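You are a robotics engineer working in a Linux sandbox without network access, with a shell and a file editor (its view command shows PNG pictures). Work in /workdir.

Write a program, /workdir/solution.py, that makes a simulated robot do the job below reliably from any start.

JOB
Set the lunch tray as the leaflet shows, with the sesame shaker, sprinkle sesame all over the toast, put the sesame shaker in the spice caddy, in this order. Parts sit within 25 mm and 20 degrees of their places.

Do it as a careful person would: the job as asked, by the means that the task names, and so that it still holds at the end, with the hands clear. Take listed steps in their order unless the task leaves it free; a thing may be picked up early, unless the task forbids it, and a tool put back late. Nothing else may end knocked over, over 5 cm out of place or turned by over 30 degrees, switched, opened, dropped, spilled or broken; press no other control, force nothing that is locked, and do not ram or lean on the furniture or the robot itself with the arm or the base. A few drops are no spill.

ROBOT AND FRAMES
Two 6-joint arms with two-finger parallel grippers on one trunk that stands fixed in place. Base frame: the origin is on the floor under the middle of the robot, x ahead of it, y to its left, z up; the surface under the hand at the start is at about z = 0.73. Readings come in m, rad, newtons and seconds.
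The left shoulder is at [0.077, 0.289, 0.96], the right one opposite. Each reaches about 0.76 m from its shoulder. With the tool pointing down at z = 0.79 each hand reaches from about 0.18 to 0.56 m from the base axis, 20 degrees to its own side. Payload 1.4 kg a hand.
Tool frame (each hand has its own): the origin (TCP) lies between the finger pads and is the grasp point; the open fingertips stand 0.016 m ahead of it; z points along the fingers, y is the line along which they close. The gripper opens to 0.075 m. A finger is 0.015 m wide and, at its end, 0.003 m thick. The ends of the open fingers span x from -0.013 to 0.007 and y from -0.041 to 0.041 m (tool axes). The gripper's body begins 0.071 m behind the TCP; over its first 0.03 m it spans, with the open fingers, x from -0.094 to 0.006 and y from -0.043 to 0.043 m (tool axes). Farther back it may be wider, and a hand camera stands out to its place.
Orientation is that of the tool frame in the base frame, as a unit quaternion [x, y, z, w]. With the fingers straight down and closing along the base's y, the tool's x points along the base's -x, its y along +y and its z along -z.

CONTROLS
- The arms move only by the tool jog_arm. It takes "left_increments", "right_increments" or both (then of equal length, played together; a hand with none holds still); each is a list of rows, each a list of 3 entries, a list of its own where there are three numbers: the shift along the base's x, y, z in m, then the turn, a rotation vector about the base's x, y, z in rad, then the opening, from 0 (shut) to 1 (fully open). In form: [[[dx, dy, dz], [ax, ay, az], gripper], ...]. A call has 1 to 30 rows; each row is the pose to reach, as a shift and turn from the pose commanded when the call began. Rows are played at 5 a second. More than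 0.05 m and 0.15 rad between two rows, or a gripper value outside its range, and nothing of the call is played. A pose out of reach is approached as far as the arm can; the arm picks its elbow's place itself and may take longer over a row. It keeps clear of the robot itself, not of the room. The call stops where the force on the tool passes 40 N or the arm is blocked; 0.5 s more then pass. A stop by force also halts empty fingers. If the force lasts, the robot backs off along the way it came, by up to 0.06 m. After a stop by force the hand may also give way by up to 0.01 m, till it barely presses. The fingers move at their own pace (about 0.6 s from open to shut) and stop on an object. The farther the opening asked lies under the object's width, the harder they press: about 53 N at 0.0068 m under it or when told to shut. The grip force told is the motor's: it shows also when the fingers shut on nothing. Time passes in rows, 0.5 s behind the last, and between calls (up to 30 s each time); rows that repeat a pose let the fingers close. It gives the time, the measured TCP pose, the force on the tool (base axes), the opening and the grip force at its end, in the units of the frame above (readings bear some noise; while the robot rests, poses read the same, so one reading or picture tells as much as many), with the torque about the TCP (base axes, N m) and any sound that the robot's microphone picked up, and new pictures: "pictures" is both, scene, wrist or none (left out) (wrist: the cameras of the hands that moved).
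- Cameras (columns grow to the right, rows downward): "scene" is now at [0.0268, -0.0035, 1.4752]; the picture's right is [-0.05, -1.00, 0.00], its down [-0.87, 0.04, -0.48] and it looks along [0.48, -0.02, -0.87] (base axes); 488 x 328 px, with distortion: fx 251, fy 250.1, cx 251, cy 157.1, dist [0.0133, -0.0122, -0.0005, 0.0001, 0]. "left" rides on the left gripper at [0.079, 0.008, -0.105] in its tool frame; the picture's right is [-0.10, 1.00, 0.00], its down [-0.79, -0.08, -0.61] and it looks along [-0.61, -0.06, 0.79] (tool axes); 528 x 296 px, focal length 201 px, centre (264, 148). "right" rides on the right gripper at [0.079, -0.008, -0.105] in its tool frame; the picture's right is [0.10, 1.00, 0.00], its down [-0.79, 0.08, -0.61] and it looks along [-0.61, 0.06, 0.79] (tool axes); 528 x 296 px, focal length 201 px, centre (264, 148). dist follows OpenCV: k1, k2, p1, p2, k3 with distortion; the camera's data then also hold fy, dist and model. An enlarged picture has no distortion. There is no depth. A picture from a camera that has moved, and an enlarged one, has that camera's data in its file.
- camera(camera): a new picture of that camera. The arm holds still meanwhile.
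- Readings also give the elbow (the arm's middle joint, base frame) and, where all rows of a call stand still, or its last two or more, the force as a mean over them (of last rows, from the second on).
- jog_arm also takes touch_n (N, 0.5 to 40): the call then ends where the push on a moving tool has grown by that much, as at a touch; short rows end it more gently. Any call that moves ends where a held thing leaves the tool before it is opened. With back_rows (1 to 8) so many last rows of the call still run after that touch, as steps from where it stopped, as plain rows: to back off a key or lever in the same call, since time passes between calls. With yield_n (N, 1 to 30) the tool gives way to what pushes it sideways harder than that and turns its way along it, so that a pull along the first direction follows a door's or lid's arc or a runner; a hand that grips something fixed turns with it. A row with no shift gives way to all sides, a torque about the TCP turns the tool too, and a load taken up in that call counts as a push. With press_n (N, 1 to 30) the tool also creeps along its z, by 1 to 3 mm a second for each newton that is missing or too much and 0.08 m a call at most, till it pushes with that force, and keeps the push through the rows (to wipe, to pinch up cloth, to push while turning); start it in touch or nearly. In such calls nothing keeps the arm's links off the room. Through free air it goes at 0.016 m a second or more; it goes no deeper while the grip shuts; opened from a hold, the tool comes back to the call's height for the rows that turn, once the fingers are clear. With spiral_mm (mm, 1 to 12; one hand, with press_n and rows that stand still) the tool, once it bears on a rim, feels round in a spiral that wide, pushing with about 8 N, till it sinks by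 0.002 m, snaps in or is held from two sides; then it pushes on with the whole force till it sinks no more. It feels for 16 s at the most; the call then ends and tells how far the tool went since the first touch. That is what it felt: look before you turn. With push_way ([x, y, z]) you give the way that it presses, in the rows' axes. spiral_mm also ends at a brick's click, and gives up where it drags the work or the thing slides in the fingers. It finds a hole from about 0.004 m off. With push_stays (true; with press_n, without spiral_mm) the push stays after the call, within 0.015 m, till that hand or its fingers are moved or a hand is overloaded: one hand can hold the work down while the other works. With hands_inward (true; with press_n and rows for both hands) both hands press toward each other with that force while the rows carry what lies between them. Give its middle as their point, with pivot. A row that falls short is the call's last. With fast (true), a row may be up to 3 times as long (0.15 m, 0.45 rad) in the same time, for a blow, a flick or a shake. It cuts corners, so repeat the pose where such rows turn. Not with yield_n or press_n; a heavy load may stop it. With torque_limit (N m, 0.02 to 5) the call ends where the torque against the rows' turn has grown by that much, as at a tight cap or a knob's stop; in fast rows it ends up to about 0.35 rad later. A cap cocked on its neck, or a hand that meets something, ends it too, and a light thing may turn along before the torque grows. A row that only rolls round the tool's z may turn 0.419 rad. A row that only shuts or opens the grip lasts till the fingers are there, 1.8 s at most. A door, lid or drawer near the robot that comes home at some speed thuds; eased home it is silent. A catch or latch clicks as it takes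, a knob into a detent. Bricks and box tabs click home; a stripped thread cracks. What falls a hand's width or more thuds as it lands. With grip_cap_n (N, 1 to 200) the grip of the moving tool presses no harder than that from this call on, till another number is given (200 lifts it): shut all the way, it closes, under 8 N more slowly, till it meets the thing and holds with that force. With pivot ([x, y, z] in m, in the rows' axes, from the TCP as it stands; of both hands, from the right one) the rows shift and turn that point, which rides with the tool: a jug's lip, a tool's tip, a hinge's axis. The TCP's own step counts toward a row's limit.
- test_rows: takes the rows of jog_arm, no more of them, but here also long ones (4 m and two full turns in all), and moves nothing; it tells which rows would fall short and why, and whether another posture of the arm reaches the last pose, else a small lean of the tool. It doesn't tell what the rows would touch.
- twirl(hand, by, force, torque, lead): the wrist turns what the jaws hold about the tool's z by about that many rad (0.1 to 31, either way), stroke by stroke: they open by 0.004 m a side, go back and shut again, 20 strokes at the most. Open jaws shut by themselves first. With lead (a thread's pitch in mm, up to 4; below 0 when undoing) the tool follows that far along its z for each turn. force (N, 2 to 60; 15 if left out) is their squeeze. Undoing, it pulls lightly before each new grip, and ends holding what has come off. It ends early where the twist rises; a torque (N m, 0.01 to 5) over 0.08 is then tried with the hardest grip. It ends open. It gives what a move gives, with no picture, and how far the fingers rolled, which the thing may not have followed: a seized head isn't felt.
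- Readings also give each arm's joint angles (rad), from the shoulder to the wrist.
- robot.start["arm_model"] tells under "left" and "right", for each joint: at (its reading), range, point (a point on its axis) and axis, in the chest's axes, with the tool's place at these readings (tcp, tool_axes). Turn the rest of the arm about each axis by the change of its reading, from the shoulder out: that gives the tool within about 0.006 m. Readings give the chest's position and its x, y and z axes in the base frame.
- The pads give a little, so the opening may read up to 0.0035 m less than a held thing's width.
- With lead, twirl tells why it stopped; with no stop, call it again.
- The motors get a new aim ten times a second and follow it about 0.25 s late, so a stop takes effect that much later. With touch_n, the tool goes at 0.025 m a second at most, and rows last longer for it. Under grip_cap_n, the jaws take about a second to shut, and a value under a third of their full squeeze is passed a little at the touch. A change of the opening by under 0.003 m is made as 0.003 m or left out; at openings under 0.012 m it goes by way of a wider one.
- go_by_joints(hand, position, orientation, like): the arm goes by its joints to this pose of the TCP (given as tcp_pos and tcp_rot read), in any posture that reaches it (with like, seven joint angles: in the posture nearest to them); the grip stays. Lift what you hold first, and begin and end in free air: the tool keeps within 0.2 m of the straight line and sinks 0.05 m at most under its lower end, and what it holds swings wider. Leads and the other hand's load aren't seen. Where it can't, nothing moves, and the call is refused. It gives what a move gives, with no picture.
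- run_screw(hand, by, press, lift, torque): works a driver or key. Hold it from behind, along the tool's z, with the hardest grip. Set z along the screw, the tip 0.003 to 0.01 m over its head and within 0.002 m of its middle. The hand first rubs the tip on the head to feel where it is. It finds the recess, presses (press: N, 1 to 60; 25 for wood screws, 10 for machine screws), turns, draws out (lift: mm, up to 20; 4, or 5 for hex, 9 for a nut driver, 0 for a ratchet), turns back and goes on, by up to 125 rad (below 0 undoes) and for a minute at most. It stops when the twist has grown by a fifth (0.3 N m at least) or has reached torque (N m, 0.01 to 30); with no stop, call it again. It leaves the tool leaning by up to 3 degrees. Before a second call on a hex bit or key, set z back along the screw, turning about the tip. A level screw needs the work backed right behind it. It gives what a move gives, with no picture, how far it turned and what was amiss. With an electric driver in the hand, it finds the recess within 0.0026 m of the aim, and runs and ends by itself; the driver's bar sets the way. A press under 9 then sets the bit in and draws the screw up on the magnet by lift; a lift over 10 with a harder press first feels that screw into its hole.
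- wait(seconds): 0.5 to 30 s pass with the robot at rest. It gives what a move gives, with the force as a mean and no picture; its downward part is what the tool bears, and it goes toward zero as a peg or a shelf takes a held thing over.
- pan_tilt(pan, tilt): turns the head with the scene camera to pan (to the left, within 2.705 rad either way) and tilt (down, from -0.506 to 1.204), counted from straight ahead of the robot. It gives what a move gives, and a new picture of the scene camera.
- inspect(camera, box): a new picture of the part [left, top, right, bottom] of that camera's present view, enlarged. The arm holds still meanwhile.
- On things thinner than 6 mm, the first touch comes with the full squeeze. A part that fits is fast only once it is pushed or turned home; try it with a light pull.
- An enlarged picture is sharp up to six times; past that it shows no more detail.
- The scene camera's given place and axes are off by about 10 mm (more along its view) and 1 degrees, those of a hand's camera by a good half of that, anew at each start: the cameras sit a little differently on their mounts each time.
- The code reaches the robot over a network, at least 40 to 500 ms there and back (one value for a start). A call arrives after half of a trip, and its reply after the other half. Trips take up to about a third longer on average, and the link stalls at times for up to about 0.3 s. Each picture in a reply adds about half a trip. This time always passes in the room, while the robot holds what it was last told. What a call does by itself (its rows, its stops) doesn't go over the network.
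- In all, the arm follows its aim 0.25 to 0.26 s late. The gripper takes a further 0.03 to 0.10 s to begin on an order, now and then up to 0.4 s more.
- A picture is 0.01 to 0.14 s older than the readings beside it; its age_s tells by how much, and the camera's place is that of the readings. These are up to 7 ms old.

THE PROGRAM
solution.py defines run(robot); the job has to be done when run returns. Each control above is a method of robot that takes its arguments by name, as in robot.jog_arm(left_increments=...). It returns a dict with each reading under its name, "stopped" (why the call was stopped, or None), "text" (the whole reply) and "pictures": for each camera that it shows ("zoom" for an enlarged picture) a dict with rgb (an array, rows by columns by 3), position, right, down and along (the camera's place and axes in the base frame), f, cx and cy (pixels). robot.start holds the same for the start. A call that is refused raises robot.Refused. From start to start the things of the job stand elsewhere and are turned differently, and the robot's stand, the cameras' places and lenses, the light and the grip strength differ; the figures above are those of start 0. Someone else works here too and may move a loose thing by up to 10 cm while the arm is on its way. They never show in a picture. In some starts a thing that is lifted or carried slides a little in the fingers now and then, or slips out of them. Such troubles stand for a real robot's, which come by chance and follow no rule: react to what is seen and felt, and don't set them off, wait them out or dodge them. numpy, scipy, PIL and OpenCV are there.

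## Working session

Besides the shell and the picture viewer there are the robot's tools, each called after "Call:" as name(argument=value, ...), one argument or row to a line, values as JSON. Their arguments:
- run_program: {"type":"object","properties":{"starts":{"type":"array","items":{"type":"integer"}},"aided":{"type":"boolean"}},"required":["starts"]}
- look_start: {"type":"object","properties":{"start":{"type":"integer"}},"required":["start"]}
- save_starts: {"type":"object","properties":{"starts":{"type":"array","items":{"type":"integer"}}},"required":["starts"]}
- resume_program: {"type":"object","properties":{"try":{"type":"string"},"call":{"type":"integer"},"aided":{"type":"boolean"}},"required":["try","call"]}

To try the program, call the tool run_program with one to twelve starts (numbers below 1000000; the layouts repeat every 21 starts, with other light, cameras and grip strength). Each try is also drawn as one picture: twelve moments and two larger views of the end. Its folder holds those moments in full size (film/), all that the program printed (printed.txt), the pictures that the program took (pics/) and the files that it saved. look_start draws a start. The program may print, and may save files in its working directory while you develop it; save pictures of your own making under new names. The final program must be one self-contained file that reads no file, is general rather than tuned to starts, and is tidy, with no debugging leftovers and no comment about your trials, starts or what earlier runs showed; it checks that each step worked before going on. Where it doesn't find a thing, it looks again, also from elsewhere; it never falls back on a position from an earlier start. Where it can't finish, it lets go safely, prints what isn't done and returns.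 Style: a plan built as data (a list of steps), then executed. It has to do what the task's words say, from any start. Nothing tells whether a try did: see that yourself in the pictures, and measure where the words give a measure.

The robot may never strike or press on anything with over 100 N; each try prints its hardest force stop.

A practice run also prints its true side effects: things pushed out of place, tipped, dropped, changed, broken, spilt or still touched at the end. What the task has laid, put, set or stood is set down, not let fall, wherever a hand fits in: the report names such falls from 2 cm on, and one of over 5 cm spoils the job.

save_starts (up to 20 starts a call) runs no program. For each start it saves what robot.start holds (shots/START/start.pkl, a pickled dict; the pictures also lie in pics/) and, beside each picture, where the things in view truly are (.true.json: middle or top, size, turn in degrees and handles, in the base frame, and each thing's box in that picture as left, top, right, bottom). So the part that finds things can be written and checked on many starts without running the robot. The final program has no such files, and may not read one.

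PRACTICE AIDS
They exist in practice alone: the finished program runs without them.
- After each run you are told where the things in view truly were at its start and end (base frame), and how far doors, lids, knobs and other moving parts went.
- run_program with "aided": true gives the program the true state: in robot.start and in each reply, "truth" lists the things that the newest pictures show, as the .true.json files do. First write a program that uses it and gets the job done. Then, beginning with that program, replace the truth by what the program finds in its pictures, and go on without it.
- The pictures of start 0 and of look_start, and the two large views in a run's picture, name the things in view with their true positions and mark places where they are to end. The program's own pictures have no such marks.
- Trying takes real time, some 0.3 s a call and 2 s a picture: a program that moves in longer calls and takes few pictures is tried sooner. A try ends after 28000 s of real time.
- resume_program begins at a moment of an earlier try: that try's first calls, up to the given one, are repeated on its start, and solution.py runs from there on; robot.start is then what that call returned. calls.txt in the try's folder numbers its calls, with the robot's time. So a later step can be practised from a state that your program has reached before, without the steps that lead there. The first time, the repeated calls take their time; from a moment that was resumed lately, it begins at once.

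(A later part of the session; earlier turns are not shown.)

```bash
cd /workdir; ls; wc -l src/*.py dev/*.py
```

```text
__pycache__
dev
pics
runs
shots
solution.py
src
src_v1
src_v2
src_v3
src_v4
src_v5
src_v6
start0
tools
   140 src/a_base.py
   229 src/b_things.py
   338 src/c_vision.py
    91 src/d_arm.py
   159 src/e_motion.py
   419 src/f_plan.py
   281 src/g_world.py
   441 src/h_job.py
    39 dev/fric.py
    47 dev/kin0.py
   141 dev/log.py
    28 dev/t_drop.py
    23 dev/t_drop2.py
    15 dev/t_fine.py
    16 dev/t_grip.py
    34 dev/t_hold.py
    10 dev/t_move.py
    32 dev/t_pour.py
     4 dev/t_resume.py
    14 dev/t_shape.py
     1 dev/t_straw.py
  2502 total
```

```bash
cd /workdir; cat src/a_base.py src/b_things.py
```

```text
"""Sets a school lunch tray as its leaflet shows, sprinkles sesame on the toast, stows the shaker."""
from itertools import chain as concatenated
from itertools import product
from operator import itemgetter
from typing import Callable, NamedTuple

import cv2
import numpy as np
from scipy.linalg import block_diag
from scipy.optimize import differential_evolution, least_squares
from scipy.spatial.transform import Rotation

# ---------------------------------------------------------------- geometry

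TABLE = 0.73
TABLE_LOW, TABLE_HIGH = np.array([0.15, -0.74]), np.array([0.88, 0.62])
UP = np.array([0.0, 0.0, 1.0])
DOWN = np.diag([-1.0, 1.0, -1.0])
SIDE = {"left": 1.0, "right": -1.0}


class Trouble(Exception):
    """Something isn't as expected; the step has to start again from a fresh look."""


class Slip(Trouble):
    """The thing that is named has left the fingers."""

    def __str__(self):
        return f"the {self.args[0]} slipped out of the fingers"


def turn(vector):
    return Rotation.from_rotvec(vector).as_matrix()


def rotvec(matrix):
    return Rotation.from_matrix(matrix).as_rotvec()


def about(axis, angle):
    """Rotation matrices about the x (0), y (1) or z (2) axis, for one angle or an array of them."""
    angle = np.asarray(angle, float)
    m = np.zeros(angle.shape + (3, 3))
    i, j = (axis + 1) % 3, (axis + 2) % 3
    m[..., axis, axis] = 1.0
    m[..., i, i] = m[..., j, j] = np.cos(angle)
    m[..., j, i] = np.sin(angle)
    m[..., i, j] = -np.sin(angle)
    return m


def frame(position=(0.0, 0.0, 0.0), rotation=np.eye(3)):
    """Homogeneous transforms, for one pose or arrays of them."""
    position, rotation = np.asarray(position, float), np.asarray(rotation, float)
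    m = np.zeros(np.broadcast_shapes(position.shape[:-1], rotation.shape[:-2]) + (4, 4))
    m[..., :3, :3], m[..., :3, 3], m[..., 3, 3] = rotation, position, 1.0
    return m


def inverse(pose):
    back = np.swapaxes(pose[..., :3, :3], -1, -2)
    return frame(-(back @ pose[..., :3, 3:])[..., 0], back)


def apply(pose, points):
    return np.asarray(points) @ np.swapaxes(pose[..., :3, :3], -1, -2) + (
        pose[..., None, :3, 3] if pose.ndim > 2 else pose[:3, 3])


def shifted(pose, vector):
    return frame(pose[..., :3, 3] + vector, pose[..., :3, :3])


def nudged(pose, twist):
    """The pose shifted by twist[:3] and turned about its own origin by twist[3:] (base axes)."""
    return frame(pose[:3, 3] + twist[:3], turn(twist[3:]) @ pose[:3, :3])


def gap(start, end):
    """The twist that nudges start onto end."""
    return np.r_[end[:3, 3] - start[:3, 3], rotvec(end[:3, :3] @ start[:3, :3].T)]


def yaw_of(pose):
    return np.arctan2(pose[1, 0], pose[0, 0])


def tilt_of(pose):
    return np.arccos(np.clip(pose[..., 2, 2], -1, 1))


def upright(pose):
    """The pose turned the shortest way till its z is vertical."""
    axis = np.cross(pose[:3, 2], UP)
    return nudged(pose, np.r_[0, 0, 0, axis * tilt_of(pose) / max(np.linalg.norm(axis), 1e-9)])


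def looseness(shift, rise, tilt, spin, lever=(0.0, 0.0, 0.0)):
    """The covariance of a pose that may shift, and turn about a point at that lever from its origin."""
    carry = np.eye(6)
    carry[:3, 3:] = np.cross(np.eye(3), lever)
    return carry @ np.diag(np.maximum([shift, shift, rise, tilt, tilt, spin], 1e-5) ** 2) @ carry.T


def wrap(angle, period=2 * np.pi):
    return (angle + period / 2) % period - period / 2


def unit(vector):
    return vector / np.linalg.norm(vector, axis=-1, keepdims=True)


def ramp(value, low, high):
    return np.clip((value - low) / (high - low), 0.0, 1.0)


def circle(radius, z, count=72, x=0.0):
    a = np.arange(count) * 2 * np.pi / count
    return np.c_[x + radius * np.cos(a), radius * np.sin(a), np.full(count, z)]


def lathe(*profile):
    return np.vstack([circle(radius, z) for radius, z in profile])


def oblong(half_x, half_y, corner, z, x=0.0):
    """Points round a rectangle with rounded corners."""
    a = np.linspace(0, np.pi / 2, 7)
    arc = np.c_[half_x - corner + corner * np.cos(a), half_y - corner + corner * np.sin(a)]
    t = np.linspace(0, 1, 6, endpoint=False)
    quarter = np.vstack([arc, np.c_[t * (half_x - corner), np.full(6, half_y)],
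                         np.c_[np.full(6, half_x), t * (half_y - corner)]])
    flat = np.vstack([quarter * sign for sign in ((1, 1), (-1, 1), (-1, -1), (1, -1))])
    return np.c_[flat[:, 0] + x, flat[:, 1], np.full(len(flat), z)]


def grid(xs, ys, zs):
    return np.stack(np.meshgrid(xs, ys, zs), -1).reshape(-1, 3).astype(float)


# ---------------------------------------------------------------- the things

TRAY_FLOOR = 0.004
CADDY_FLOOR = 0.005
HANDLE_X = -0.020
MILK_TOP = 0.072
HOLE_RADIUS = 0.00375
STRAW_RADIUS = 0.0028
SEAT = 0.003


class Shape:
    """What a thing looks like, in its own frame (origin under its middle).

    outlines: (colour, points) whose convex hull is seen as an edge of that colour.
    probes:   (colour, weight, points at one height) that tell it from everything else.
    period:   the turn after which it looks the same; None for round things.
    """

    def __init__(self, outlines, probes, period=None, needs=0.5, hides=True):
        self.outlines, self.probes, self.period, self.needs, self.hides = outlines, probes, period, needs, hides
        self.points = np.vstack([points for _, points in outlines])


def disc(radius, z):
    return lathe(*[(r, z) for r in np.linspace(0.2, 1, 5) * radius])


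def line(x0, x1, y, z):
    return grid(np.linspace(x0, x1, 40), np.atleast_1d(y), [z])


def carton(top):
    return np.vstack([oblong(0.027, 0.027, 0.001, z) for z in (0.0, top)])


BOTTLE = lathe((0.021, 0.0), (0.021, 0.053), (0.0118, 0.078), (0.0118, 0.086))
COLLAR = lathe((0.0118, 0.078), (0.0118, 0.086))
CUP = lathe((0.026, 0.0335), (0.018, 0.0))
TUBE = lathe((STRAW_RADIUS, 0.0), (STRAW_RADIUS, 0.125))

SHAPES = {
    "tray": Shape(
        [("yellow", np.vstack([oblong(0.180, 0.140, 0.028, 0.016), oblong(0.178, 0.138, 0.026, 0.0)]))],
        [("yellow", 1.0, oblong(0.174, 0.134, 0.02, 0.016)), ("yellow", -1.0, oblong(0.190, 0.150, 0.03, 0.016))],
        np.pi, needs=0.4, hides=False),
    "leaflet": Shape(
        [("pale", np.vstack([grid([-0.21, 0.21], [0.0], [0.0]), grid([-0.21, 0.21], [0.12], [0.265])]))],
        [("pale", 0.5, line(-0.2, 0.2, 0.008, 0.0)), ("pale", -0.5, line(-0.2, 0.2, -0.008, 0.0)),
         ("pale", 0.5, grid([-0.203, 0.203], [0.02], [0.044])), ("pale", -0.5, grid([-0.218, 0.218], [0.02], [0.044]))],
        2 * np.pi),
    "plate": Shape(
        [("pale", lathe((0.094, 0.020), (0.0933, 0.017)))],
        [("pale", 1.0, circle(0.090, 0.020)), ("pale", -1.0, circle(0.104, 0.012))], needs=0.45),
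    "toast": Shape(
        [("crumb", oblong(0.061, 0.056, 0.012, 0.020))],
        [("pale", -1.0, oblong(0.056, 0.051, 0.008, 0.020)), ("pale", 1.0, oblong(0.067, 0.062, 0.040, 0.018))],
        np.pi, needs=0.3, hides=False),
    "bowl": Shape(
        [("pale", lathe((0.056, 0.057), (0.049, 0.020), (0.032, 0.0)))],
        [("pale", 0.5, circle(0.054, 0.057)), ("red", 0.5, disc(0.036, 0.042)), ("pale", -0.5, circle(0.066, 0.05))]),
    "salad": Shape(
        [("pale", lathe((0.044, 0.035), (0.0345, 0.005)))],
        [("pale", 1.0, circle(0.041, 0.035)), ("pale", -0.8, circle(0.053, 0.03)), ("red", -1.0, disc(0.03, 0.035)),
         ("blue", -3.0, disc(0.035, 0.035))]),
    "milk": Shape(
        [("carton", carton(MILK_TOP)), ("blue", circle(0.008, 0.072))],
        [("blue", 0.6, circle(0.006, 0.072)), ("blue", -2.0, lathe((0.012, 0.072), (0.018, 0.072))),
         ("pale", 0.2, circle(0.014, 0.072)), ("pale", 0.3, oblong(0.024, 0.024, 0.001, 0.072)),
         ("pale", -0.3, oblong(0.031, 0.031, 0.001, 0.072))],
        np.pi / 2),
    "mandarin": Shape(
        [("orange", lathe((0.012, 0.039), (0.0205, 0.0353), (0.0246, 0.0295), (0.027, 0.020), (0.0246, 0.0105),
                          (0.0205, 0.0047), (0.012, 0.0)))],
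        [("orange", 1.0, lathe((0.015, 0.022), (0.021, 0.022))), ("orange", -1.0, circle(0.036, 0.022))]),
    "jelly": Shape(
        [("cup", CUP), ("purple", circle(0.0085, 0.0335))],
        [("purple", 0.4, disc(0.006, 0.034)), ("pale", 0.3, circle(0.013, 0.034)), ("purple", -0.3, circle(0.013, 0.034)),
         ("purple", 0.3, circle(0.0195, 0.034))]),
    "spoon": Shape(
        [("green", np.vstack([oblong(0.0545, 0.006, 0.004, z, HANDLE_X) for z in (0.001, 0.007)])),
         ("pale", circle(0.016, 0.007) * [1.25, 1, 1] + [0.0555, 0, 0])],
        [("green", 0.7, line(-0.07, 0.03, 0.0, 0.005)), ("green", -0.7, line(-0.07, 0.03, [-0.014, 0.014], 0.005)),
         ("pale", 0.3, disc(0.012, 0.005) + [0.056, 0, 0])],
        2 * np.pi, hides=False),
    "straw": Shape(
        [("red", TUBE)],
        [probe for z in (0.036, 0.046, 0.07, 0.09, 0.112, 0.121)
         for probe in (("red", 1 / 6, circle(0.0005, z)), ("red", -1 / 6, circle(0.011, z)))]
        + [("red", -0.2, circle(0.0005, z)) for z in (0.012, 0.022, 0.132, 0.14)],
        needs=0.4),
    "shaker": Shape(
        [("collar", COLLAR)],
        [("moss", 1.0, circle(0.0108, 0.082)), ("moss", -1.2, circle(0.019, 0.084)), ("moss", -0.7, circle(0.003, 0.085))],
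        needs=0.35, hides=False),
    "caddy": Shape(
        [("walnut", np.vstack([oblong(0.050, 0.040, 0.006, z) for z in (0.0, 0.021)]))],
        [("walnut", 0.8, oblong(0.046, 0.036, 0.006, 0.012)), ("walnut", 0.2, oblong(0.030, 0.022, 0.006, 0.012)),
         ("walnut", -1.0, oblong(0.058, 0.048, 0.010, 0.012))],
        np.pi, needs=0.4),
}


class Solid(NamedTuple):
    """An upright prism with rounded corners, in its thing's frame; with a wall, only its rim."""
    half_x: float
    half_y: float
    corner: float
    top: float
    wall: float = 0.0
    x: float = 0.0
    y: float = 0.0


def cylinder(radius, top):
    return [Solid(radius, radius, radius, top)]


SOLIDS = {
    "tray": [Solid(0.180, 0.140, 0.028, TRAY_FLOOR), Solid(0.180, 0.140, 0.028, 0.016, wall=0.007)],
    "leaflet": [Solid(0.215, 0.1, 0.0, 0.09 * (k + 1), y=0.095 + 0.02 * k) for k in range(3)],
    "plate": cylinder(0.094, 0.020),
    "toast": [Solid(0.063, 0.060, 0.012, 0.022)],
    "bowl": cylinder(0.056, 0.057),
    "salad": cylinder(0.044, 0.036),
    "milk": [Solid(0.027, 0.027, 0.001, 0.072)],
    "mandarin": cylinder(0.027, 0.040),
    "jelly": cylinder(0.026, 0.034),
    "spoon": [Solid(0.0755, 0.007, 0.004, 0.008), Solid(0.020, 0.016, 0.016, 0.008, x=0.0555)],
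    "rest": [Solid(0.006, 0.016, 0.0, 0.005, x=x) for x in (-0.040, 0.025)],
    "straw": cylinder(0.007, 0.125),
    "holder": cylinder(0.028, 0.030),
    "shaker": cylinder(0.021, 0.086),
    "caddy": [Solid(0.050, 0.040, 0.008, CADDY_FLOOR), Solid(0.050, 0.040, 0.008, 0.022, wall=0.006)],
    "robot": [Solid(0.16, 0.44, 0.0, 0.13)],
}


HULLS = {
    "straw": grid([0.0], [0.0], [0.0, 0.03, 0.06]),
    "shaker": np.vstack([circle(0.021, 0.0, 8), circle(0.021, 0.058, 8), circle(0.012, 0.086, 4)]),
}


class Hold(NamedTuple):
    """How a thing is gripped: at one of some points of its own frame, with the fingers closing along its y."""
    points: list
    depth: float            # how far the fingertips reach past that point
    width: float
    opening: float
    force: float
    spins: int              # the turns about its axis that leave it the same
    flare: float = 0.0      # how far the gripped wall leans outward
    leans: tuple = (0.0,)   # how far the fingers may lean against the gripped faces
    askew: tuple = ((0, 0, 0),)  # turns by which the open fingers may miss the faces; shutting, they turn the thing
    speed: float = 0.03     # metres per row while it is carried
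    sag: float = 0.08       # how far it may have tipped in the fingers since it was last seen
    frail: bool = False     # whether the first touch of a shutting grip would crush it


HOLDS = {
    "tray": Hold([(x, 0.1375, 0.016) for x in np.array([0, -1, 1, -2, 2, -3, 3]) * 0.015], 0.008, 0.004, 0.018, 200, 2,
                 flare=0.12),
    "plate": Hold([(0, 0.0925, 0.020)], 0.012, 0.003, 0.020, 200, 36, flare=0.3, speed=0.02),
    "bowl": Hold([(0, 0.0545, 0.057)], 0.013, 0.003, 0.020, 200, 24, flare=0.19, speed=0.016),
    "salad": Hold([(0, 0.0415, 0.035)], 0.012, 0.003, 0.019, 200, 24, flare=0.3, speed=0.02,
                  askew=((0, 0, 0), (-0.45, 0, 0), (-0.6, 0, 0), (-0.75, 0, 0))),
    "milk": Hold([(0, 0, 0.050)], 0.014, 0.054, 0.075, 8, 4, askew=((0, 0, 0), (0, 0, 0.22), (0, 0, -0.22))),
    "mandarin": Hold([(0, 0, 0.021)], 0.011, 0.054, 0.072, 6, 24),
    "jelly": Hold([(0, 0, 0.032)], 0.013, 0.052, 0.070, 6, 24),
    "spoon": Hold([(x, 0, 0.004) for x in (-0.005, -0.018, -0.060)], 0.004, 0.012, 0.026, 25, 1,
                  leans=tuple(np.linspace(-0.72, 0.72, 13))),
    "straw": Hold([(0, 0, 0.108), (0, 0, 0.094)], 0.012, 0.006, 0.026, 200, 24, frail=True),
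    "shaker": Hold([(0, 0, 0.052)], 0.014, 0.042, 0.066, 25, 24, sag=0.01),
}


class Fall(NamedTuple):
    """A tall thing that may topple. Lying, it is handled as a thing of its own, whose x runs to the top."""
    radius: float
    length: float
    looks: list  # (colour, what a pixel counts without and with it, points whose convex hull shows it)
    grips: list  # where it may be taken, from its foot

    @property
    def lying(self):
        return frame([-self.length / 2, 0, self.radius], about(1, np.pi / 2))


FALLS = {
    "milk": Fall(0.027, MILK_TOP, [("carton", (-0.7, 1.0), carton(MILK_TOP)), ("blue", (-0.1, 0.7), carton(0.02))],
                 [0.046, 0.036, 0.026]),
    "straw": Fall(0.003, 0.125, [("red", (-0.4, 1.0), TUBE)], [0.078, 0.072, 0.066, 0.098, 0.115]),
    "jelly": Fall(0.022, 0.034, [("cup", (-0.7, 1.0), CUP), ("pale", (-0.05, 0.7), circle(0.026, 0.0335))], [0.031]),
    "shaker": Fall(0.021, 0.086, [("glass", (-0.7, 1.0), BOTTLE), ("moss", (-0.2, 1.5), COLLAR)],
                   [0.050, 0.038, 0.026, 0.014]),
}


def fallen(name):
    return "fallen " + name


def describe_fallen(name, fall):
    half, radius, hold = fall.length / 2, fall.radius, HOLDS[name]
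    SHAPES[fallen(name)] = Shape([(colour, apply(fall.lying, points)) for colour, _, points in fall.looks], [],
                                 2 * np.pi, hides=False)
    SOLIDS[fallen(name)] = [Solid(half, radius, radius / 3, 2 * radius)]
    hold = hold._replace(points=[(x - half, 0, radius * height) for x in fall.grips for height in (1.0, 1.3)],
                         opening=min(hold.opening, hold.width + 0.018), spins=1, leans=(0.0, 0.3, -0.3), sag=0.05)
    if name == "straw":
        hold = hold._replace(points=hold.points[::2], depth=0.0045, opening=0.018, spins=2, leans=(0.0,))
    HOLDS[fallen(name)] = hold


for item in FALLS.items():
    describe_fallen(*item)


def riders(name, poses):
    """What lies on the named thing or sticks in it."""
    return [rider for rider, carrier, within in (("toast", "plate", 0.05), ("straw", "milk", 0.028)) if carrier == name
            and rider in poses and name in poses and np.linalg.norm((poses[rider] - poses[name])[:2, 3]) < within]


def without(poses, name):
    """All things but one and its riders."""
    return {other: pose for other, pose in poses.items() if other not in (name, *riders(name, poses))}
```

```bash
cd /workdir; cat src/c_vision.py src/d_arm.py
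```

```text
# ---------------------------------------------------------------- pictures

TRAY_HUE = np.array([1.0, 0.81, 0.29])
MAP_CELL = 0.005
NEAR = 0.13  # edges that are nearer to a camera are measured in steps of more than a pixel


class View:
    """A picture with its pinhole camera; the camera's frame has x right, y down and z along."""

    def __init__(self, picture, gains=(1.0, 1.0, 1.0), pose=None):
        self.rgb = np.minimum(picture["rgb"] * np.float32(gains), 255)
        self.given = frame(picture["position"], Rotation.from_matrix(
            np.c_[picture["right"], picture["down"], picture["along"]]).as_matrix())
        self.pose = self.given if pose is None else pose
        self.f, self.centre = picture["f"], np.array([picture["cx"], picture["cy"]]) - 0.5
        self.size = np.array(self.rgb.shape[1::-1])
        self.blocked = np.zeros(self.rgb.shape[:2], np.float32)
        self.layers = {}

    def local(self, points):
        return (np.asarray(points) - self.pose[:3, 3]) @ self.pose[:3, :3]

    def project(self, points):
        p = self.local(points)
        return self.f * p[..., :2] / np.maximum(p[..., 2:], 1e-3) + self.centre

    def rays(self, pixels):
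        p = (np.asarray(pixels, float) - self.centre) / self.f
        return unit(np.concatenate([p, np.ones_like(p[..., :1])], -1) @ self.pose[:3, :3].T)

    def on_level(self, pixels, z):
        rays = self.rays(pixels)
        return self.pose[:3, 3] + rays * ((z - self.pose[2, 3]) / rays[..., 2:])

    def mask(self, points, margin=0):
        """Where the convex hull of the points lies in the picture."""
        mask = np.zeros(self.rgb.shape[:2], np.uint8)
        points = points[self.local(points)[:, 2] > 0.01]
        if len(points) > 2:
            hull = cv2.convexHull(np.round(self.project(points)).astype(np.int32))
            cv2.fillConvexPoly(mask, hull, 1)
            if margin:
                cv2.polylines(mask, [hull], True, 1, 2 * margin)
        return mask.astype(np.float32)

    def block(self, points, margin=3):
        self.blocked = np.maximum(self.blocked, self.mask(points, margin))

    def layer(self, colour):
        """How much each pixel is of that colour, from 0 to 1."""
        if not self.layers:
            r, g, b = np.moveaxis(cv2.GaussianBlur(self.rgb, (0, 0), 0.6) + 3.0, -1, 0)
            gr, br = g / r, b / r
            wood = (abs(gr - 0.70) < 0.05) & (abs(br - 0.42) < 0.08)
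            hue = (g - b) / np.maximum(r - b, 1)
            level, tint = (np.median(r[wood]), np.median(hue[wood])) if wood.mean() > 0.02 else (150.0, 0.49)
            m = self.layers
            m["blue"] = ramp(br, 0.85, 1.1) * ramp(b / g, 1.06, 1.22) * ramp(b, 30, 50)
            m["purple"] = ramp(b / g, 1.12, 1.35) * ramp(gr, 0.95, 0.82) * ramp(br, 0.7, 0.9)
            m["green"] = ramp(gr, 0.92, 1.2) * ramp(g / b, 1.1, 1.25)
            m["pale"] = ramp(br, 0.53, 0.72) * ramp(r / level, 0.4, 0.55) * ramp(gr, 0.72, 0.8) * (1 - m["green"])
            m["yellow"] = ramp(gr - br, 0.37, 0.47) * ramp(gr, 0.70, 0.75) * ramp(gr, 1.1, 1.02)
            glare = ramp(r, 225, 250)
            m["orange"] = ramp(gr - 0.1 * glare, 0.63, 0.56) * ramp(br - 0.1 * glare, 0.32, 0.22) * ramp(gr - br, 0.17, 0.25)
            m["red"] = ramp(gr, 0.56, 0.42) * ramp(gr - br, 0.27, 0.19) * ramp(br, 0.7, 0.55)
            m["rosy"] = ramp(gr, 0.78, 0.62)
            m["walnut"] = ramp(tint - hue, 0.015, 0.075) * ramp(r / level, 1.1, 0.9) * ramp(gr, 0.45, 0.52) * ramp(br, 0.7, 0.6)
            m["moss"] = ramp(gr, 0.8, 1.05) * ramp(g / b, 1.1, 1.25) * ramp(r / level, 0.85, 0.6)
            m["collar"] = np.maximum(m["green"], ramp(np.maximum(r, g) / level, 0.25, 0.15))
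            m["glass"] = ramp(br + 1.2 * gr, 1.44, 1.64) * ramp(r, 250, 220)
            m["crumb"] = 1 - m["pale"]
            m["carton"] = np.minimum(m["pale"] + m["blue"], 1)
            m["cup"] = np.minimum(m["pale"] + m["purple"], 1)
        return self.layers[colour]

    def plan_view(self, image, z, corner, shape, cell):
        """The image as it would lie on the level z: rows along the base's y, columns along its x."""
        k = np.array([[self.f, 0, self.centre[0]], [0, self.f, self.centre[1]], [0, 0, 1]])
        plane = np.c_[[cell, 0, 0], [0, cell, 0], np.r_[corner, z] - self.pose[:3, 3]]
        return cv2.warpPerspective(image, k @ self.pose[:3, :3].T @ plane, tuple(shape),
                                   flags=cv2.INTER_LINEAR | cv2.WARP_INVERSE_MAP)


def sample(image, pixels, outside=0.0):
    pixels = np.asarray(pixels, np.float32)
    flat = pixels.reshape(-1, pixels.shape[-2], 2)
    values = cv2.remap(image, flat, None, cv2.INTER_LINEAR, borderValue=outside)
    return values.reshape(pixels.shape[:-1] + image.shape[2:])


def stitch(tiles):
    """One picture from enlarged parts of one camera's view."""
    f = tiles[0]["f"]
    spans = np.array([np.array([-t["cx"], -t["cy"], t["rgb"].shape[1] - t["cx"], t["rgb"].shape[0] - t["cy"]])
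                      * f / t["f"] for t in tiles])
    low = spans[:, :2].min(0)
    size = (spans[:, 2:].max(0) - low).astype(int)
    rgb = np.zeros((size[1], size[0], 3), np.uint8)
    for t in tiles:
        k = f / t["f"]
        move = np.array([[k, 0, k * (0.5 - t["cx"]) - low[0] - 0.5], [0, k, k * (0.5 - t["cy"]) - low[1] - 0.5]])
        cv2.warpAffine(t["rgb"], move, tuple(size), rgb, cv2.INTER_LINEAR, cv2.BORDER_TRANSPARENT)
    return dict(tiles[0], rgb=rgb, f=f, cx=-low[0], cy=-low[1])


def white_balance(picture):
    """Gains that give the tray its usual hue."""
    rgb = picture["rgb"].reshape(-1, 3).astype(float) + 1
    hue = rgb / rgb[:, :1]
    tray = (hue[:, 1] - hue[:, 2] > 0.44) & (abs(hue[:, 1] - 0.81) < 0.1) & (rgb[:, 0] > 100) & (rgb[:, 0] < 250)
    return TRAY_HUE / np.median(hue[tray], 0) if tray.sum() > 500 else np.ones(3)


def table_top(view, known):
    """The known map of the table with what a view adds to it: rows along the base's y, columns along its x."""
    bare = np.uint8((view.layer("glass") < 0.05) & (view.blocked == 0))
    bare = cv2.morphologyEx(bare, cv2.MORPH_OPEN, np.ones((int(view.f / 20),) * 2))
    edges, _ = cv2.findContours(bare, cv2.RETR_EXTERNAL, cv2.CHAIN_APPROX_SIMPLE)
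    wood = cv2.fillPoly(np.zeros_like(bare), [max(edges, key=cv2.contourArea)], 1)
    plan = view.plan_view(wood, TABLE, TABLE_LOW, ((TABLE_HIGH - TABLE_LOW) / MAP_CELL).astype(int), MAP_CELL)
    inland = cv2.dilate(cv2.erode(plan, np.ones((21, 21))), np.ones((17, 17)))  # without the legs and the edge
    top = np.maximum(inland, known).astype(np.float32)
    return cv2.fillConvexPoly(top, cv2.convexHull(cv2.findNonZero(top)), 1) if top.any() else top


def on_table(top, points):
    return sample(top, (points[..., :2] - TABLE_LOW) / MAP_CELL) > 0.5


def specks(plan):
    """Where a picture of the toast shows small spots that are darker or bluer than what is round them."""
    smooth = cv2.GaussianBlur(plan, (0, 0), 0.8)
    ground = cv2.medianBlur(np.clip(smooth, 0, 255).astype(np.uint8), 13).astype(np.float32)
    contrast = np.maximum(ground[..., 0] - smooth[..., 0], smooth[..., 2] - ground[..., 2]) / (ground[..., 0] + 10)
    return np.argwhere((contrast > 0.1) & (contrast == cv2.dilate(contrast, np.ones((3, 3)))))[:, ::-1]


def sticks_out(view, milk):
    """Whether a straw is seen to stand in the milk's hole."""
    leans = np.linspace(-0.2, 0.2, 17)
    ways = grid(leans, leans, [1.0])[:, None] * np.linspace(0.008, 0.045, 12)[:, None]
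    return sample(view.layer("rosy"), view.project(apply(milk, ways + MILK_TOP * UP))).mean(1).max() > 0.55


def detect(view, name, low, high, z, yaws=None):
    """How well the best upright pose of a thing with its middle between two corners matches, and that pose."""
    shape = SHAPES[name]
    radius = max(np.linalg.norm(points[:, :2], axis=1).max() for _, _, points in shape.probes)
    cell = 0.005 if radius > 0.15 else 0.0025
    reach = int(radius / cell) + 2
    corner = np.asarray(low) - reach * cell
    size = ((np.asarray(high) - low) / cell).astype(int) + 2 * reach + 1
    free = 1 - view.blocked
    plans = [[view.plan_view(image, z + points[0, 2], corner, size, cell) for image in (view.layer(colour) * free, free)]
             for colour, _, points in shape.probes]
    if yaws is None:
        yaws = [0.0] if shape.period is None else np.arange(0, shape.period, 2.0 / reach)
    best = (-np.inf, None)
    for yaw in yaws:
        total = 0.0
        for (plan, shown), (_, weight, points) in zip(plans, shape.probes):
            cells = np.round(points @ about(2, yaw).T / cell).astype(int) + reach
            kernel = np.zeros((2 * reach + 1,) * 2, np.float32)
            np.add.at(kernel, (cells[:, 1], cells[:, 0]), 1 / len(points))
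            match, share = (cv2.matchTemplate(image, kernel, cv2.TM_CCORR) for image in (plan, shown))
            total = total + weight * match / np.maximum(0.8 * share + 0.2, 0.6 if weight > 0 else 0.0)
        _, score, _, at = cv2.minMaxLoc(total)
        if score > best[0]:
            best = (score, frame(np.r_[low + np.array(at) * cell, z], about(2, yaw)))
    return best


def outline(view, points, spacing=5.0, most=70):
    """Points on the seen edge of a convex body, with their outward directions in the picture."""
    points = points[view.local(points)[:, 2] > 0.02]
    if len(points) < 3:
        return np.zeros((0, 3)), np.zeros((0, 2))
    pixels = view.project(points)
    ring = cv2.convexHull(pixels.astype(np.float32), returnPoints=False).ravel()
    ahead = np.roll(ring, -1)
    steps = pixels[ahead] - pixels[ring]
    lengths = np.linalg.norm(steps, axis=1) + 1e-9
    ends = np.cumsum(lengths)
    along = np.linspace(0, ends[-1], int(np.clip(ends[-1] / spacing, 16, 1500)), endpoint=False)
    k = np.searchsorted(ends, along, "right")
    share = 1 - (ends[k] - along) / lengths[k]
    found = points[ring[k]] + share[:, None] * (points[ahead[k]] - points[ring[k]])
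    normals = steps[k] @ [[0, -1], [1, 0]] / lengths[k, None]
    pixels = view.project(found)
    inside = np.flatnonzero(np.all((pixels > 4) & (pixels < view.size - 5), 1))
    inside = inside[::len(inside) // most + 1]
    return found[inside], normals[inside]


def visible_edges(view, poses, names):
    """(name, colour, points, normals) of each outline, without what the robot or a nearer thing hides."""
    edges, hidden = [], view.blocked
    order = sorted(poses, key=lambda n: np.inf if n == "tray" else np.linalg.norm(
        apply(poses[n], SHAPES[n].points).mean(0) - view.pose[:3, 3]))
    for name in order:
        for colour, points in SHAPES[name].outlines if name in names else []:
            found, normals = outline(view, apply(poses[name], points))
            if len(found):
                free = sample(hidden, view.project(found)) < 0.5
                if free.sum() > 3:
                    edges.append((name, colour, found[free], normals[free]))
        if SHAPES[name].hides:
            hidden = np.maximum(hidden, view.mask(apply(poses[name], SHAPES[name].points), 2))
    return edges


def find_edges(view, colour, points, normals, reach):
    """How far out along each normal the colour ends (pixels), and how clearly."""
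    steps = np.arange(-reach - 3, reach + 3.1, 0.5)
    pixels = view.project(points)
    profile = sample(view.layer(colour), pixels[:, None] + steps[:, None] * normals[:, None])
    drop = (profile[:, 1:-11] + profile[:, 3:-9] - profile[:, 9:-3] - profile[:, 11:-1]) / 2
    k = np.argmax(drop * np.exp(-0.5 * (steps[6:-6] / reach) ** 2), 1)
    offset, clarity = steps[6:-6][k], drop[np.arange(len(k)), k]
    fine = np.arange(-3, 3.1, 0.5)
    rgb = sample(view.rgb, pixels[:, None] + (offset[:, None] + fine)[..., None] * normals[:, None])
    change = rgb[:, -3:].mean(1) - rgb[:, :3].mean(1)
    slope = np.maximum(np.einsum("nkc,nc->nk", np.diff(rgb, axis=1), change), 0) ** 2
    offset = offset + slope @ (fine[1:] - 0.25) / (slope.sum(1) + 1e-9)
    return offset, clarity * (sample(view.blocked, pixels + offset[:, None] * normals, 1.0) < 0.5)


def align(view, poses, span):
    """Turns the view's camera by up to span (rad) so that the known things lie on their edges."""
    edges = visible_edges(view, poses, [n for n in poses if n != "leaflet"])
    steps = np.linspace(-span, span, 2 * int(span / 0.012) + 1)
    turns = grid(steps, steps, steps[::3] - steps[::3].mean())
    matrices, score = turn(turns), -2.0 * np.sum((turns / span) ** 2, 1)
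    for _, colour, points, normals in edges:
        p = view.local(points[::2]) @ matrices
        pixels = view.f * p[..., :2] / np.maximum(p[..., 2:], 1e-3) + view.centre
        layer = cv2.GaussianBlur(view.layer(colour), (0, 0), 1.5)
        seen = sample(view.blocked, pixels, 1.0) < 0.5
        score += (seen * (sample(layer, pixels - 3 * normals[::2]) - sample(layer, pixels + 3 * normals[::2]))).sum(1)
    view.pose = view.pose @ frame(rotation=matrices[np.argmax(score)])


def fit(view, poses, spreads, camera=None, reaches=(8, 5, 3, 2, 2)):
    """Moves the things, and the camera if it has a prior, till the outlines lie on the picture's edges.

    spreads gives, for each thing to use, how far its pose may be off (the covariance of a twist);
    camera is (expected pose, 6 x 6 covariance). Returns the new poses, the share of each outline that
    was found and the number of its points in view, and the information that the picture gave on the camera.
    """
    poses, first, names = dict(poses), dict(poses), list(spreads)
    column = {name: 6 + 6 * k for k, name in enumerate(names)}
    size = 6 + 6 * len(names)
    prior = block_diag(np.zeros((6, 6)), *[np.linalg.inv(spreads[name]) for name in names])
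    expected, trust = (view.pose, np.eye(6) * 1e14) if camera is None else (camera[0], np.linalg.inv(camera[1]))
    for reach in reaches:
        blocks, seen = [], {name: np.zeros(2) for name in names}
        for name, colour, points, normals in visible_edges(view, poses, names):
            p = view.local(points)
            scale = np.clip(NEAR / p[:, 2:], 1, 3)
            offset, clarity = find_edges(view, colour, points, normals * scale, reach)
            seen[name] += np.sum((clarity > 0.25) & (abs(offset) < 1.5)), len(points)
            pull = np.c_[normals, -np.sum(normals * p[:, :2], 1) / p[:, 2]] @ view.pose[:3, :3].T
            pull *= view.f / p[:, 2:] / scale
            rows = np.zeros((len(points), size))
            rows[:, :6] = -np.c_[pull, np.cross(points - view.pose[:3, 3], pull)]
            rows[:, column[name]:column[name] + 6] = np.c_[pull, np.cross(points - poses[name][:3, 3], pull)]
            blocks.append((rows, offset, ramp(clarity, 0.15, 0.45)))
        back = prior @ np.concatenate([np.zeros(6)] + [gap(poses[n], first[n]) for n in names])
        step = np.zeros(size)
        for tolerance in (reach, reach / 2, reach / 3, reach / 4):
            normal, right = prior.copy(), back.copy()
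            for rows, offset, weight in blocks:
                weight = weight / (1 + ((offset - rows @ step) / max(tolerance, 0.7)) ** 2) ** 2
                mean, share = weight @ rows, 1 / (weight.sum() + 10.0)  # blur widens a whole outline alike
                normal += rows.T @ (rows * weight[:, None]) - share * np.outer(mean, mean)
                right += rows.T @ (offset * weight) - share * mean * (weight @ offset)
            shown = normal[:6, :6] - normal[:6, 6:] @ np.linalg.solve(normal[6:, 6:], normal[6:, :6])
            normal[:6, :6] += trust
            right[:6] += trust @ gap(view.pose, expected)
            step = np.linalg.solve(normal, right)
        view.pose = nudged(view.pose, step[:6])
        for name in names:
            poses[name] = nudged(poses[name], step[column[name]:column[name] + 6])
    return poses, {name: (hits / max(count, 1), count) for name, (hits, count) in seen.items()}, shown



# ---------------------------------------------------------------- things that have fallen

def evidence(view, name, poses, top):
    """For each of a thing's looks, how much each pixel tells for it or against it; known things tell nothing."""
    def masks(names, margin):
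        return [view.mask(apply(poses[other], SHAPES[other].points), margin) for other in names if other in poses]

    beyond = ~on_table(top, view.on_level(np.indices(view.size).T, TABLE))
    margin = int(view.f / 250) + 1
    known = np.max([view.blocked, beyond, *masks(set(SHAPES) - {"tray", "caddy", "plate", "toast"}, margin)], 0)
    china = np.clip(sum(masks(["plate"], margin)) - sum(masks(["toast"], 0)), 0, 1)
    return [np.interp(view.layer(colour), (0, 1), weights) * (1 - known) * (1 - china * (colour not in ("red", "blue", "moss")))
            for colour, weights, _ in FALLS[name].looks]


def likely_points(view, name, poses, top):
    """The points of the table where a view shows most of a thing's colour, and little of it round about."""
    size = view.f * FALLS[name].length / np.linalg.norm(view.pose[:3, 3] - view.on_level(view.centre, TABLE))
    shown = np.maximum(evidence(view, name, poses, top), 0).sum(0)
    blobs = cv2.GaussianBlur(shown, (0, 0), size / 4) - cv2.GaussianBlur(shown, (0, 0), size / 2)
    peaks = np.argwhere(blobs == cv2.dilate(blobs, np.ones((int(size), int(size)))))
    return view.on_level(peaks[np.argsort(-blobs[tuple(peaks.T)])[:3], ::-1], TABLE + FALLS[name].radius)


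def best_pose(views, name, point, poses, top):
    """How well a thing near a point matches some views, about 1 at best, and in which pose, lying or not."""
    fall = FALLS[name]
    sights = [(view, image * (np.linalg.norm(point - view.pose[:3, 3]) / view.f) ** 2, points[::4])
              for view in views for image, (_, _, points) in zip(evidence(view, name, poses, top), fall.looks)]

    def pose_of(x):
        rotation = about(2, x[3]) @ about(1, x[4])
        foot = point[:2] + x[:2] - rotation[:2, 2] * fall.length / 2
        return frame(np.r_[foot, TABLE + x[2] - np.min(sights[0][2] @ rotation[2])], rotation)

    def misfit(x):
        pose, area = pose_of(x), 0.0
        for view, image, points in sights:
            hull = cv2.convexHull(np.round(view.project(apply(pose, points))).astype(np.int32))
            (u0, v0), (u1, v1) = np.clip([hull.min((0, 1)), hull.max((0, 1)) + 1], 0, view.size)
            if u1 > u0 and v1 > v0:
                mask = cv2.fillConvexPoly(np.zeros((v1 - v0, u1 - u0), np.float32), hull - [u0, v0], 1)
                area += np.sum(image[v0:v1, u0:u1] * mask)
        return x[2] - area / (2 * fall.radius * fall.length * len(views))

    bounds = [(-0.05, 0.05), (-0.05, 0.05), (0.0, 0.04), (-4.0, 4.0), (0.0, 2.2)]
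    result = differential_evolution(misfit, bounds, strategy="rand1bin", maxiter=150, popsize=12, tol=0.005,
                                    mutation=(0.3, 0.8), recombination=0.9, seed=0, polish=False)
    return -result.fun, pose_of(result.x)

# ---------------------------------------------------------------- the robot's build

OPENING = 0.075
WRIST_TO_TCP = np.array([0.044, 0.0, 0.1665])
UPPER_ARM, FOREARM, FOREARM_BEND, WRIST_LINK = 0.264, 0.25224, 0.2402, 0.074
JOINT_LOW = np.array([-2.583, -1.536, 0.035, -1.536, 0.035, -2.059])
JOINT_HIGH = np.array([3.019, 2.059, 3.054, 1.536, 3.107, 2.059])
FINGERTIP = np.array([0.005, 0.0017, 0.016])
# A finger's sections: z, x from, x to, thickness.
FINGER = np.array([[0.016, -0.008, 0.006, 0.003], [-0.004, -0.020, 0.007, 0.007], [-0.056, -0.094, 0.009, 0.026],
                   [-0.075, -0.094, 0.009, 0.029]])


def shoulder(hand):
    return np.array([0.06, 0.3 * SIDE[hand], 0.96])


def chain(hand, joints):
    """The tool's pose, and a point on each joint's axis with that axis, for any array of joint angles."""
    s, q = SIDE[hand], np.moveaxis(np.asarray(joints, float), -1, 0)
    links = (([0, 0, 0], 2, -s, q[0]), ([0.02, 0, 0], 1, 1, q[1]), ([0, 0, UPPER_ARM], 1, 1, q[2]),
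             ([-0.06, 0, 0.245], 1, 1, q[3]), ([0, 0, WRIST_LINK], 0, -s, q[4] - np.pi / 2), ([0, 0, 0], 2, -s, q[5]))
    pose, points, axes = frame(shoulder(hand)), [], []
    for offset, axis, sign, angle in links:
        pose = pose @ frame(offset, about(axis, sign * angle))
        points.append(pose[..., :3, 3])
        axes.append(sign * pose[..., :3, axis])
    return pose @ frame(WRIST_TO_TCP), np.stack(points, -2), np.stack(axes, -2)


def joints_for(hand, tool):
    """Joint angles for tool poses, and the room (rad) that is left to the nearest limit; below 0 is out of reach."""
    s, rotation = SIDE[hand], tool[..., :3, :3]
    wrist = tool[..., :3, 3] - rotation @ WRIST_TO_TCP - shoulder(hand)
    azimuth = np.arctan2(wrist[..., 1], wrist[..., 0])
    local = about(2, -azimuth) @ rotation
    pitch = np.arctan2(local[..., 0, 2], local[..., 2, 2]) % (2 * np.pi)
    out = np.hypot(wrist[..., 0], wrist[..., 1]) - 0.02 - WRIST_LINK * np.sin(pitch)
    up = wrist[..., 2] - WRIST_LINK * np.cos(pitch)
    stretch = (out ** 2 + up ** 2 - UPPER_ARM ** 2 - FOREARM ** 2) / (2 * UPPER_ARM * FOREARM)
    bend = np.arccos(np.clip(stretch, -1, 1))
    lift = np.arctan2(out, up) - np.arctan2(FOREARM * np.sin(bend), UPPER_ARM + FOREARM * np.cos(bend))
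    joints = np.stack([-s * azimuth, lift, bend + FOREARM_BEND, pitch - lift - bend - FOREARM_BEND,
                       np.pi / 2 + s * np.arcsin(np.clip(local[..., 1, 2], -1, 1)),
                       -s * np.arctan2(local[..., 1, 0], local[..., 1, 1])], -1)
    room = np.minimum(joints - JOINT_LOW, JOINT_HIGH - joints).min(-1)
    return joints, np.minimum(room, 1.5 * (0.97 - stretch))


def finger_corners(width, side):
    return np.array([[x, side * (width / 2 + y), z] for z, x0, x1, thick in FINGER for x in (x0, x1) for y in (0, thick)])


BODY_CORNERS = grid([-0.094, 0.009], [-0.045, 0.045], [-0.071, -0.105])


def fingertips_in(view):
    """The pixels of the two open fingers' tips; None unless both stand out against the tray or the wood."""
    tray = view.layer("yellow") > 0.5
    if tray.mean() < 0.1:
        return None
    red, _, blue = np.moveaxis(cv2.GaussianBlur(view.rgb, (0, 0), 0.8), -1, 0)
    warmth = (red - blue) / np.median((red - blue)[tray])
    dark = np.uint8((warmth < 0.33) & (red < 0.7 * np.median(red[tray])))
    dark, tips = cv2.morphologyEx(dark, cv2.MORPH_OPEN, np.ones((2, 2))), []
    for half in np.array_split(np.arange(view.size[0]), 2):
        _, parts, stats, _ = cv2.connectedComponentsWithStats(dark[:, half])
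        v, u = np.nonzero(parts == np.argmax(np.r_[0, stats[1:, cv2.CC_STAT_AREA]]))
        top = v <= v.min() + 2
        tips.append([half[u[top]].mean(), v.min() + 2.5 - top.sum() / (v == v.min() + 2).sum()])
    halo = np.array(tips)[:, None] - circle(8.0, 0.0, 24)[:13, :2]
    return np.array(tips) if np.mean(sample(warmth, halo) > 0.45, 1).min() > 0.8 else None


def fit_mount(view, tool, width):
    """The camera's true pose on the hand, from where it sees the fingertips; None if they aren't seen."""
    pixels = fingertips_in(view)
    if pixels is None:
        return None
    given = inverse(tool) @ view.given
    tips = np.array([(FINGERTIP + [0, width / 2, 0]) * [1, side, 1] for side in (-1, 1)])
    spread = np.array([0.008, 0.008, 0.008, 0.01, 0.01, 0.01])

    def misfit(twist):
        view.pose = nudged(given, twist)
        return np.r_[(view.project(tips) - pixels).ravel() / 0.7, twist / spread]

    result = least_squares(misfit, np.zeros(6), x_scale=spread)
    return nudged(given, result.x) if result.cost < 12 else None
```

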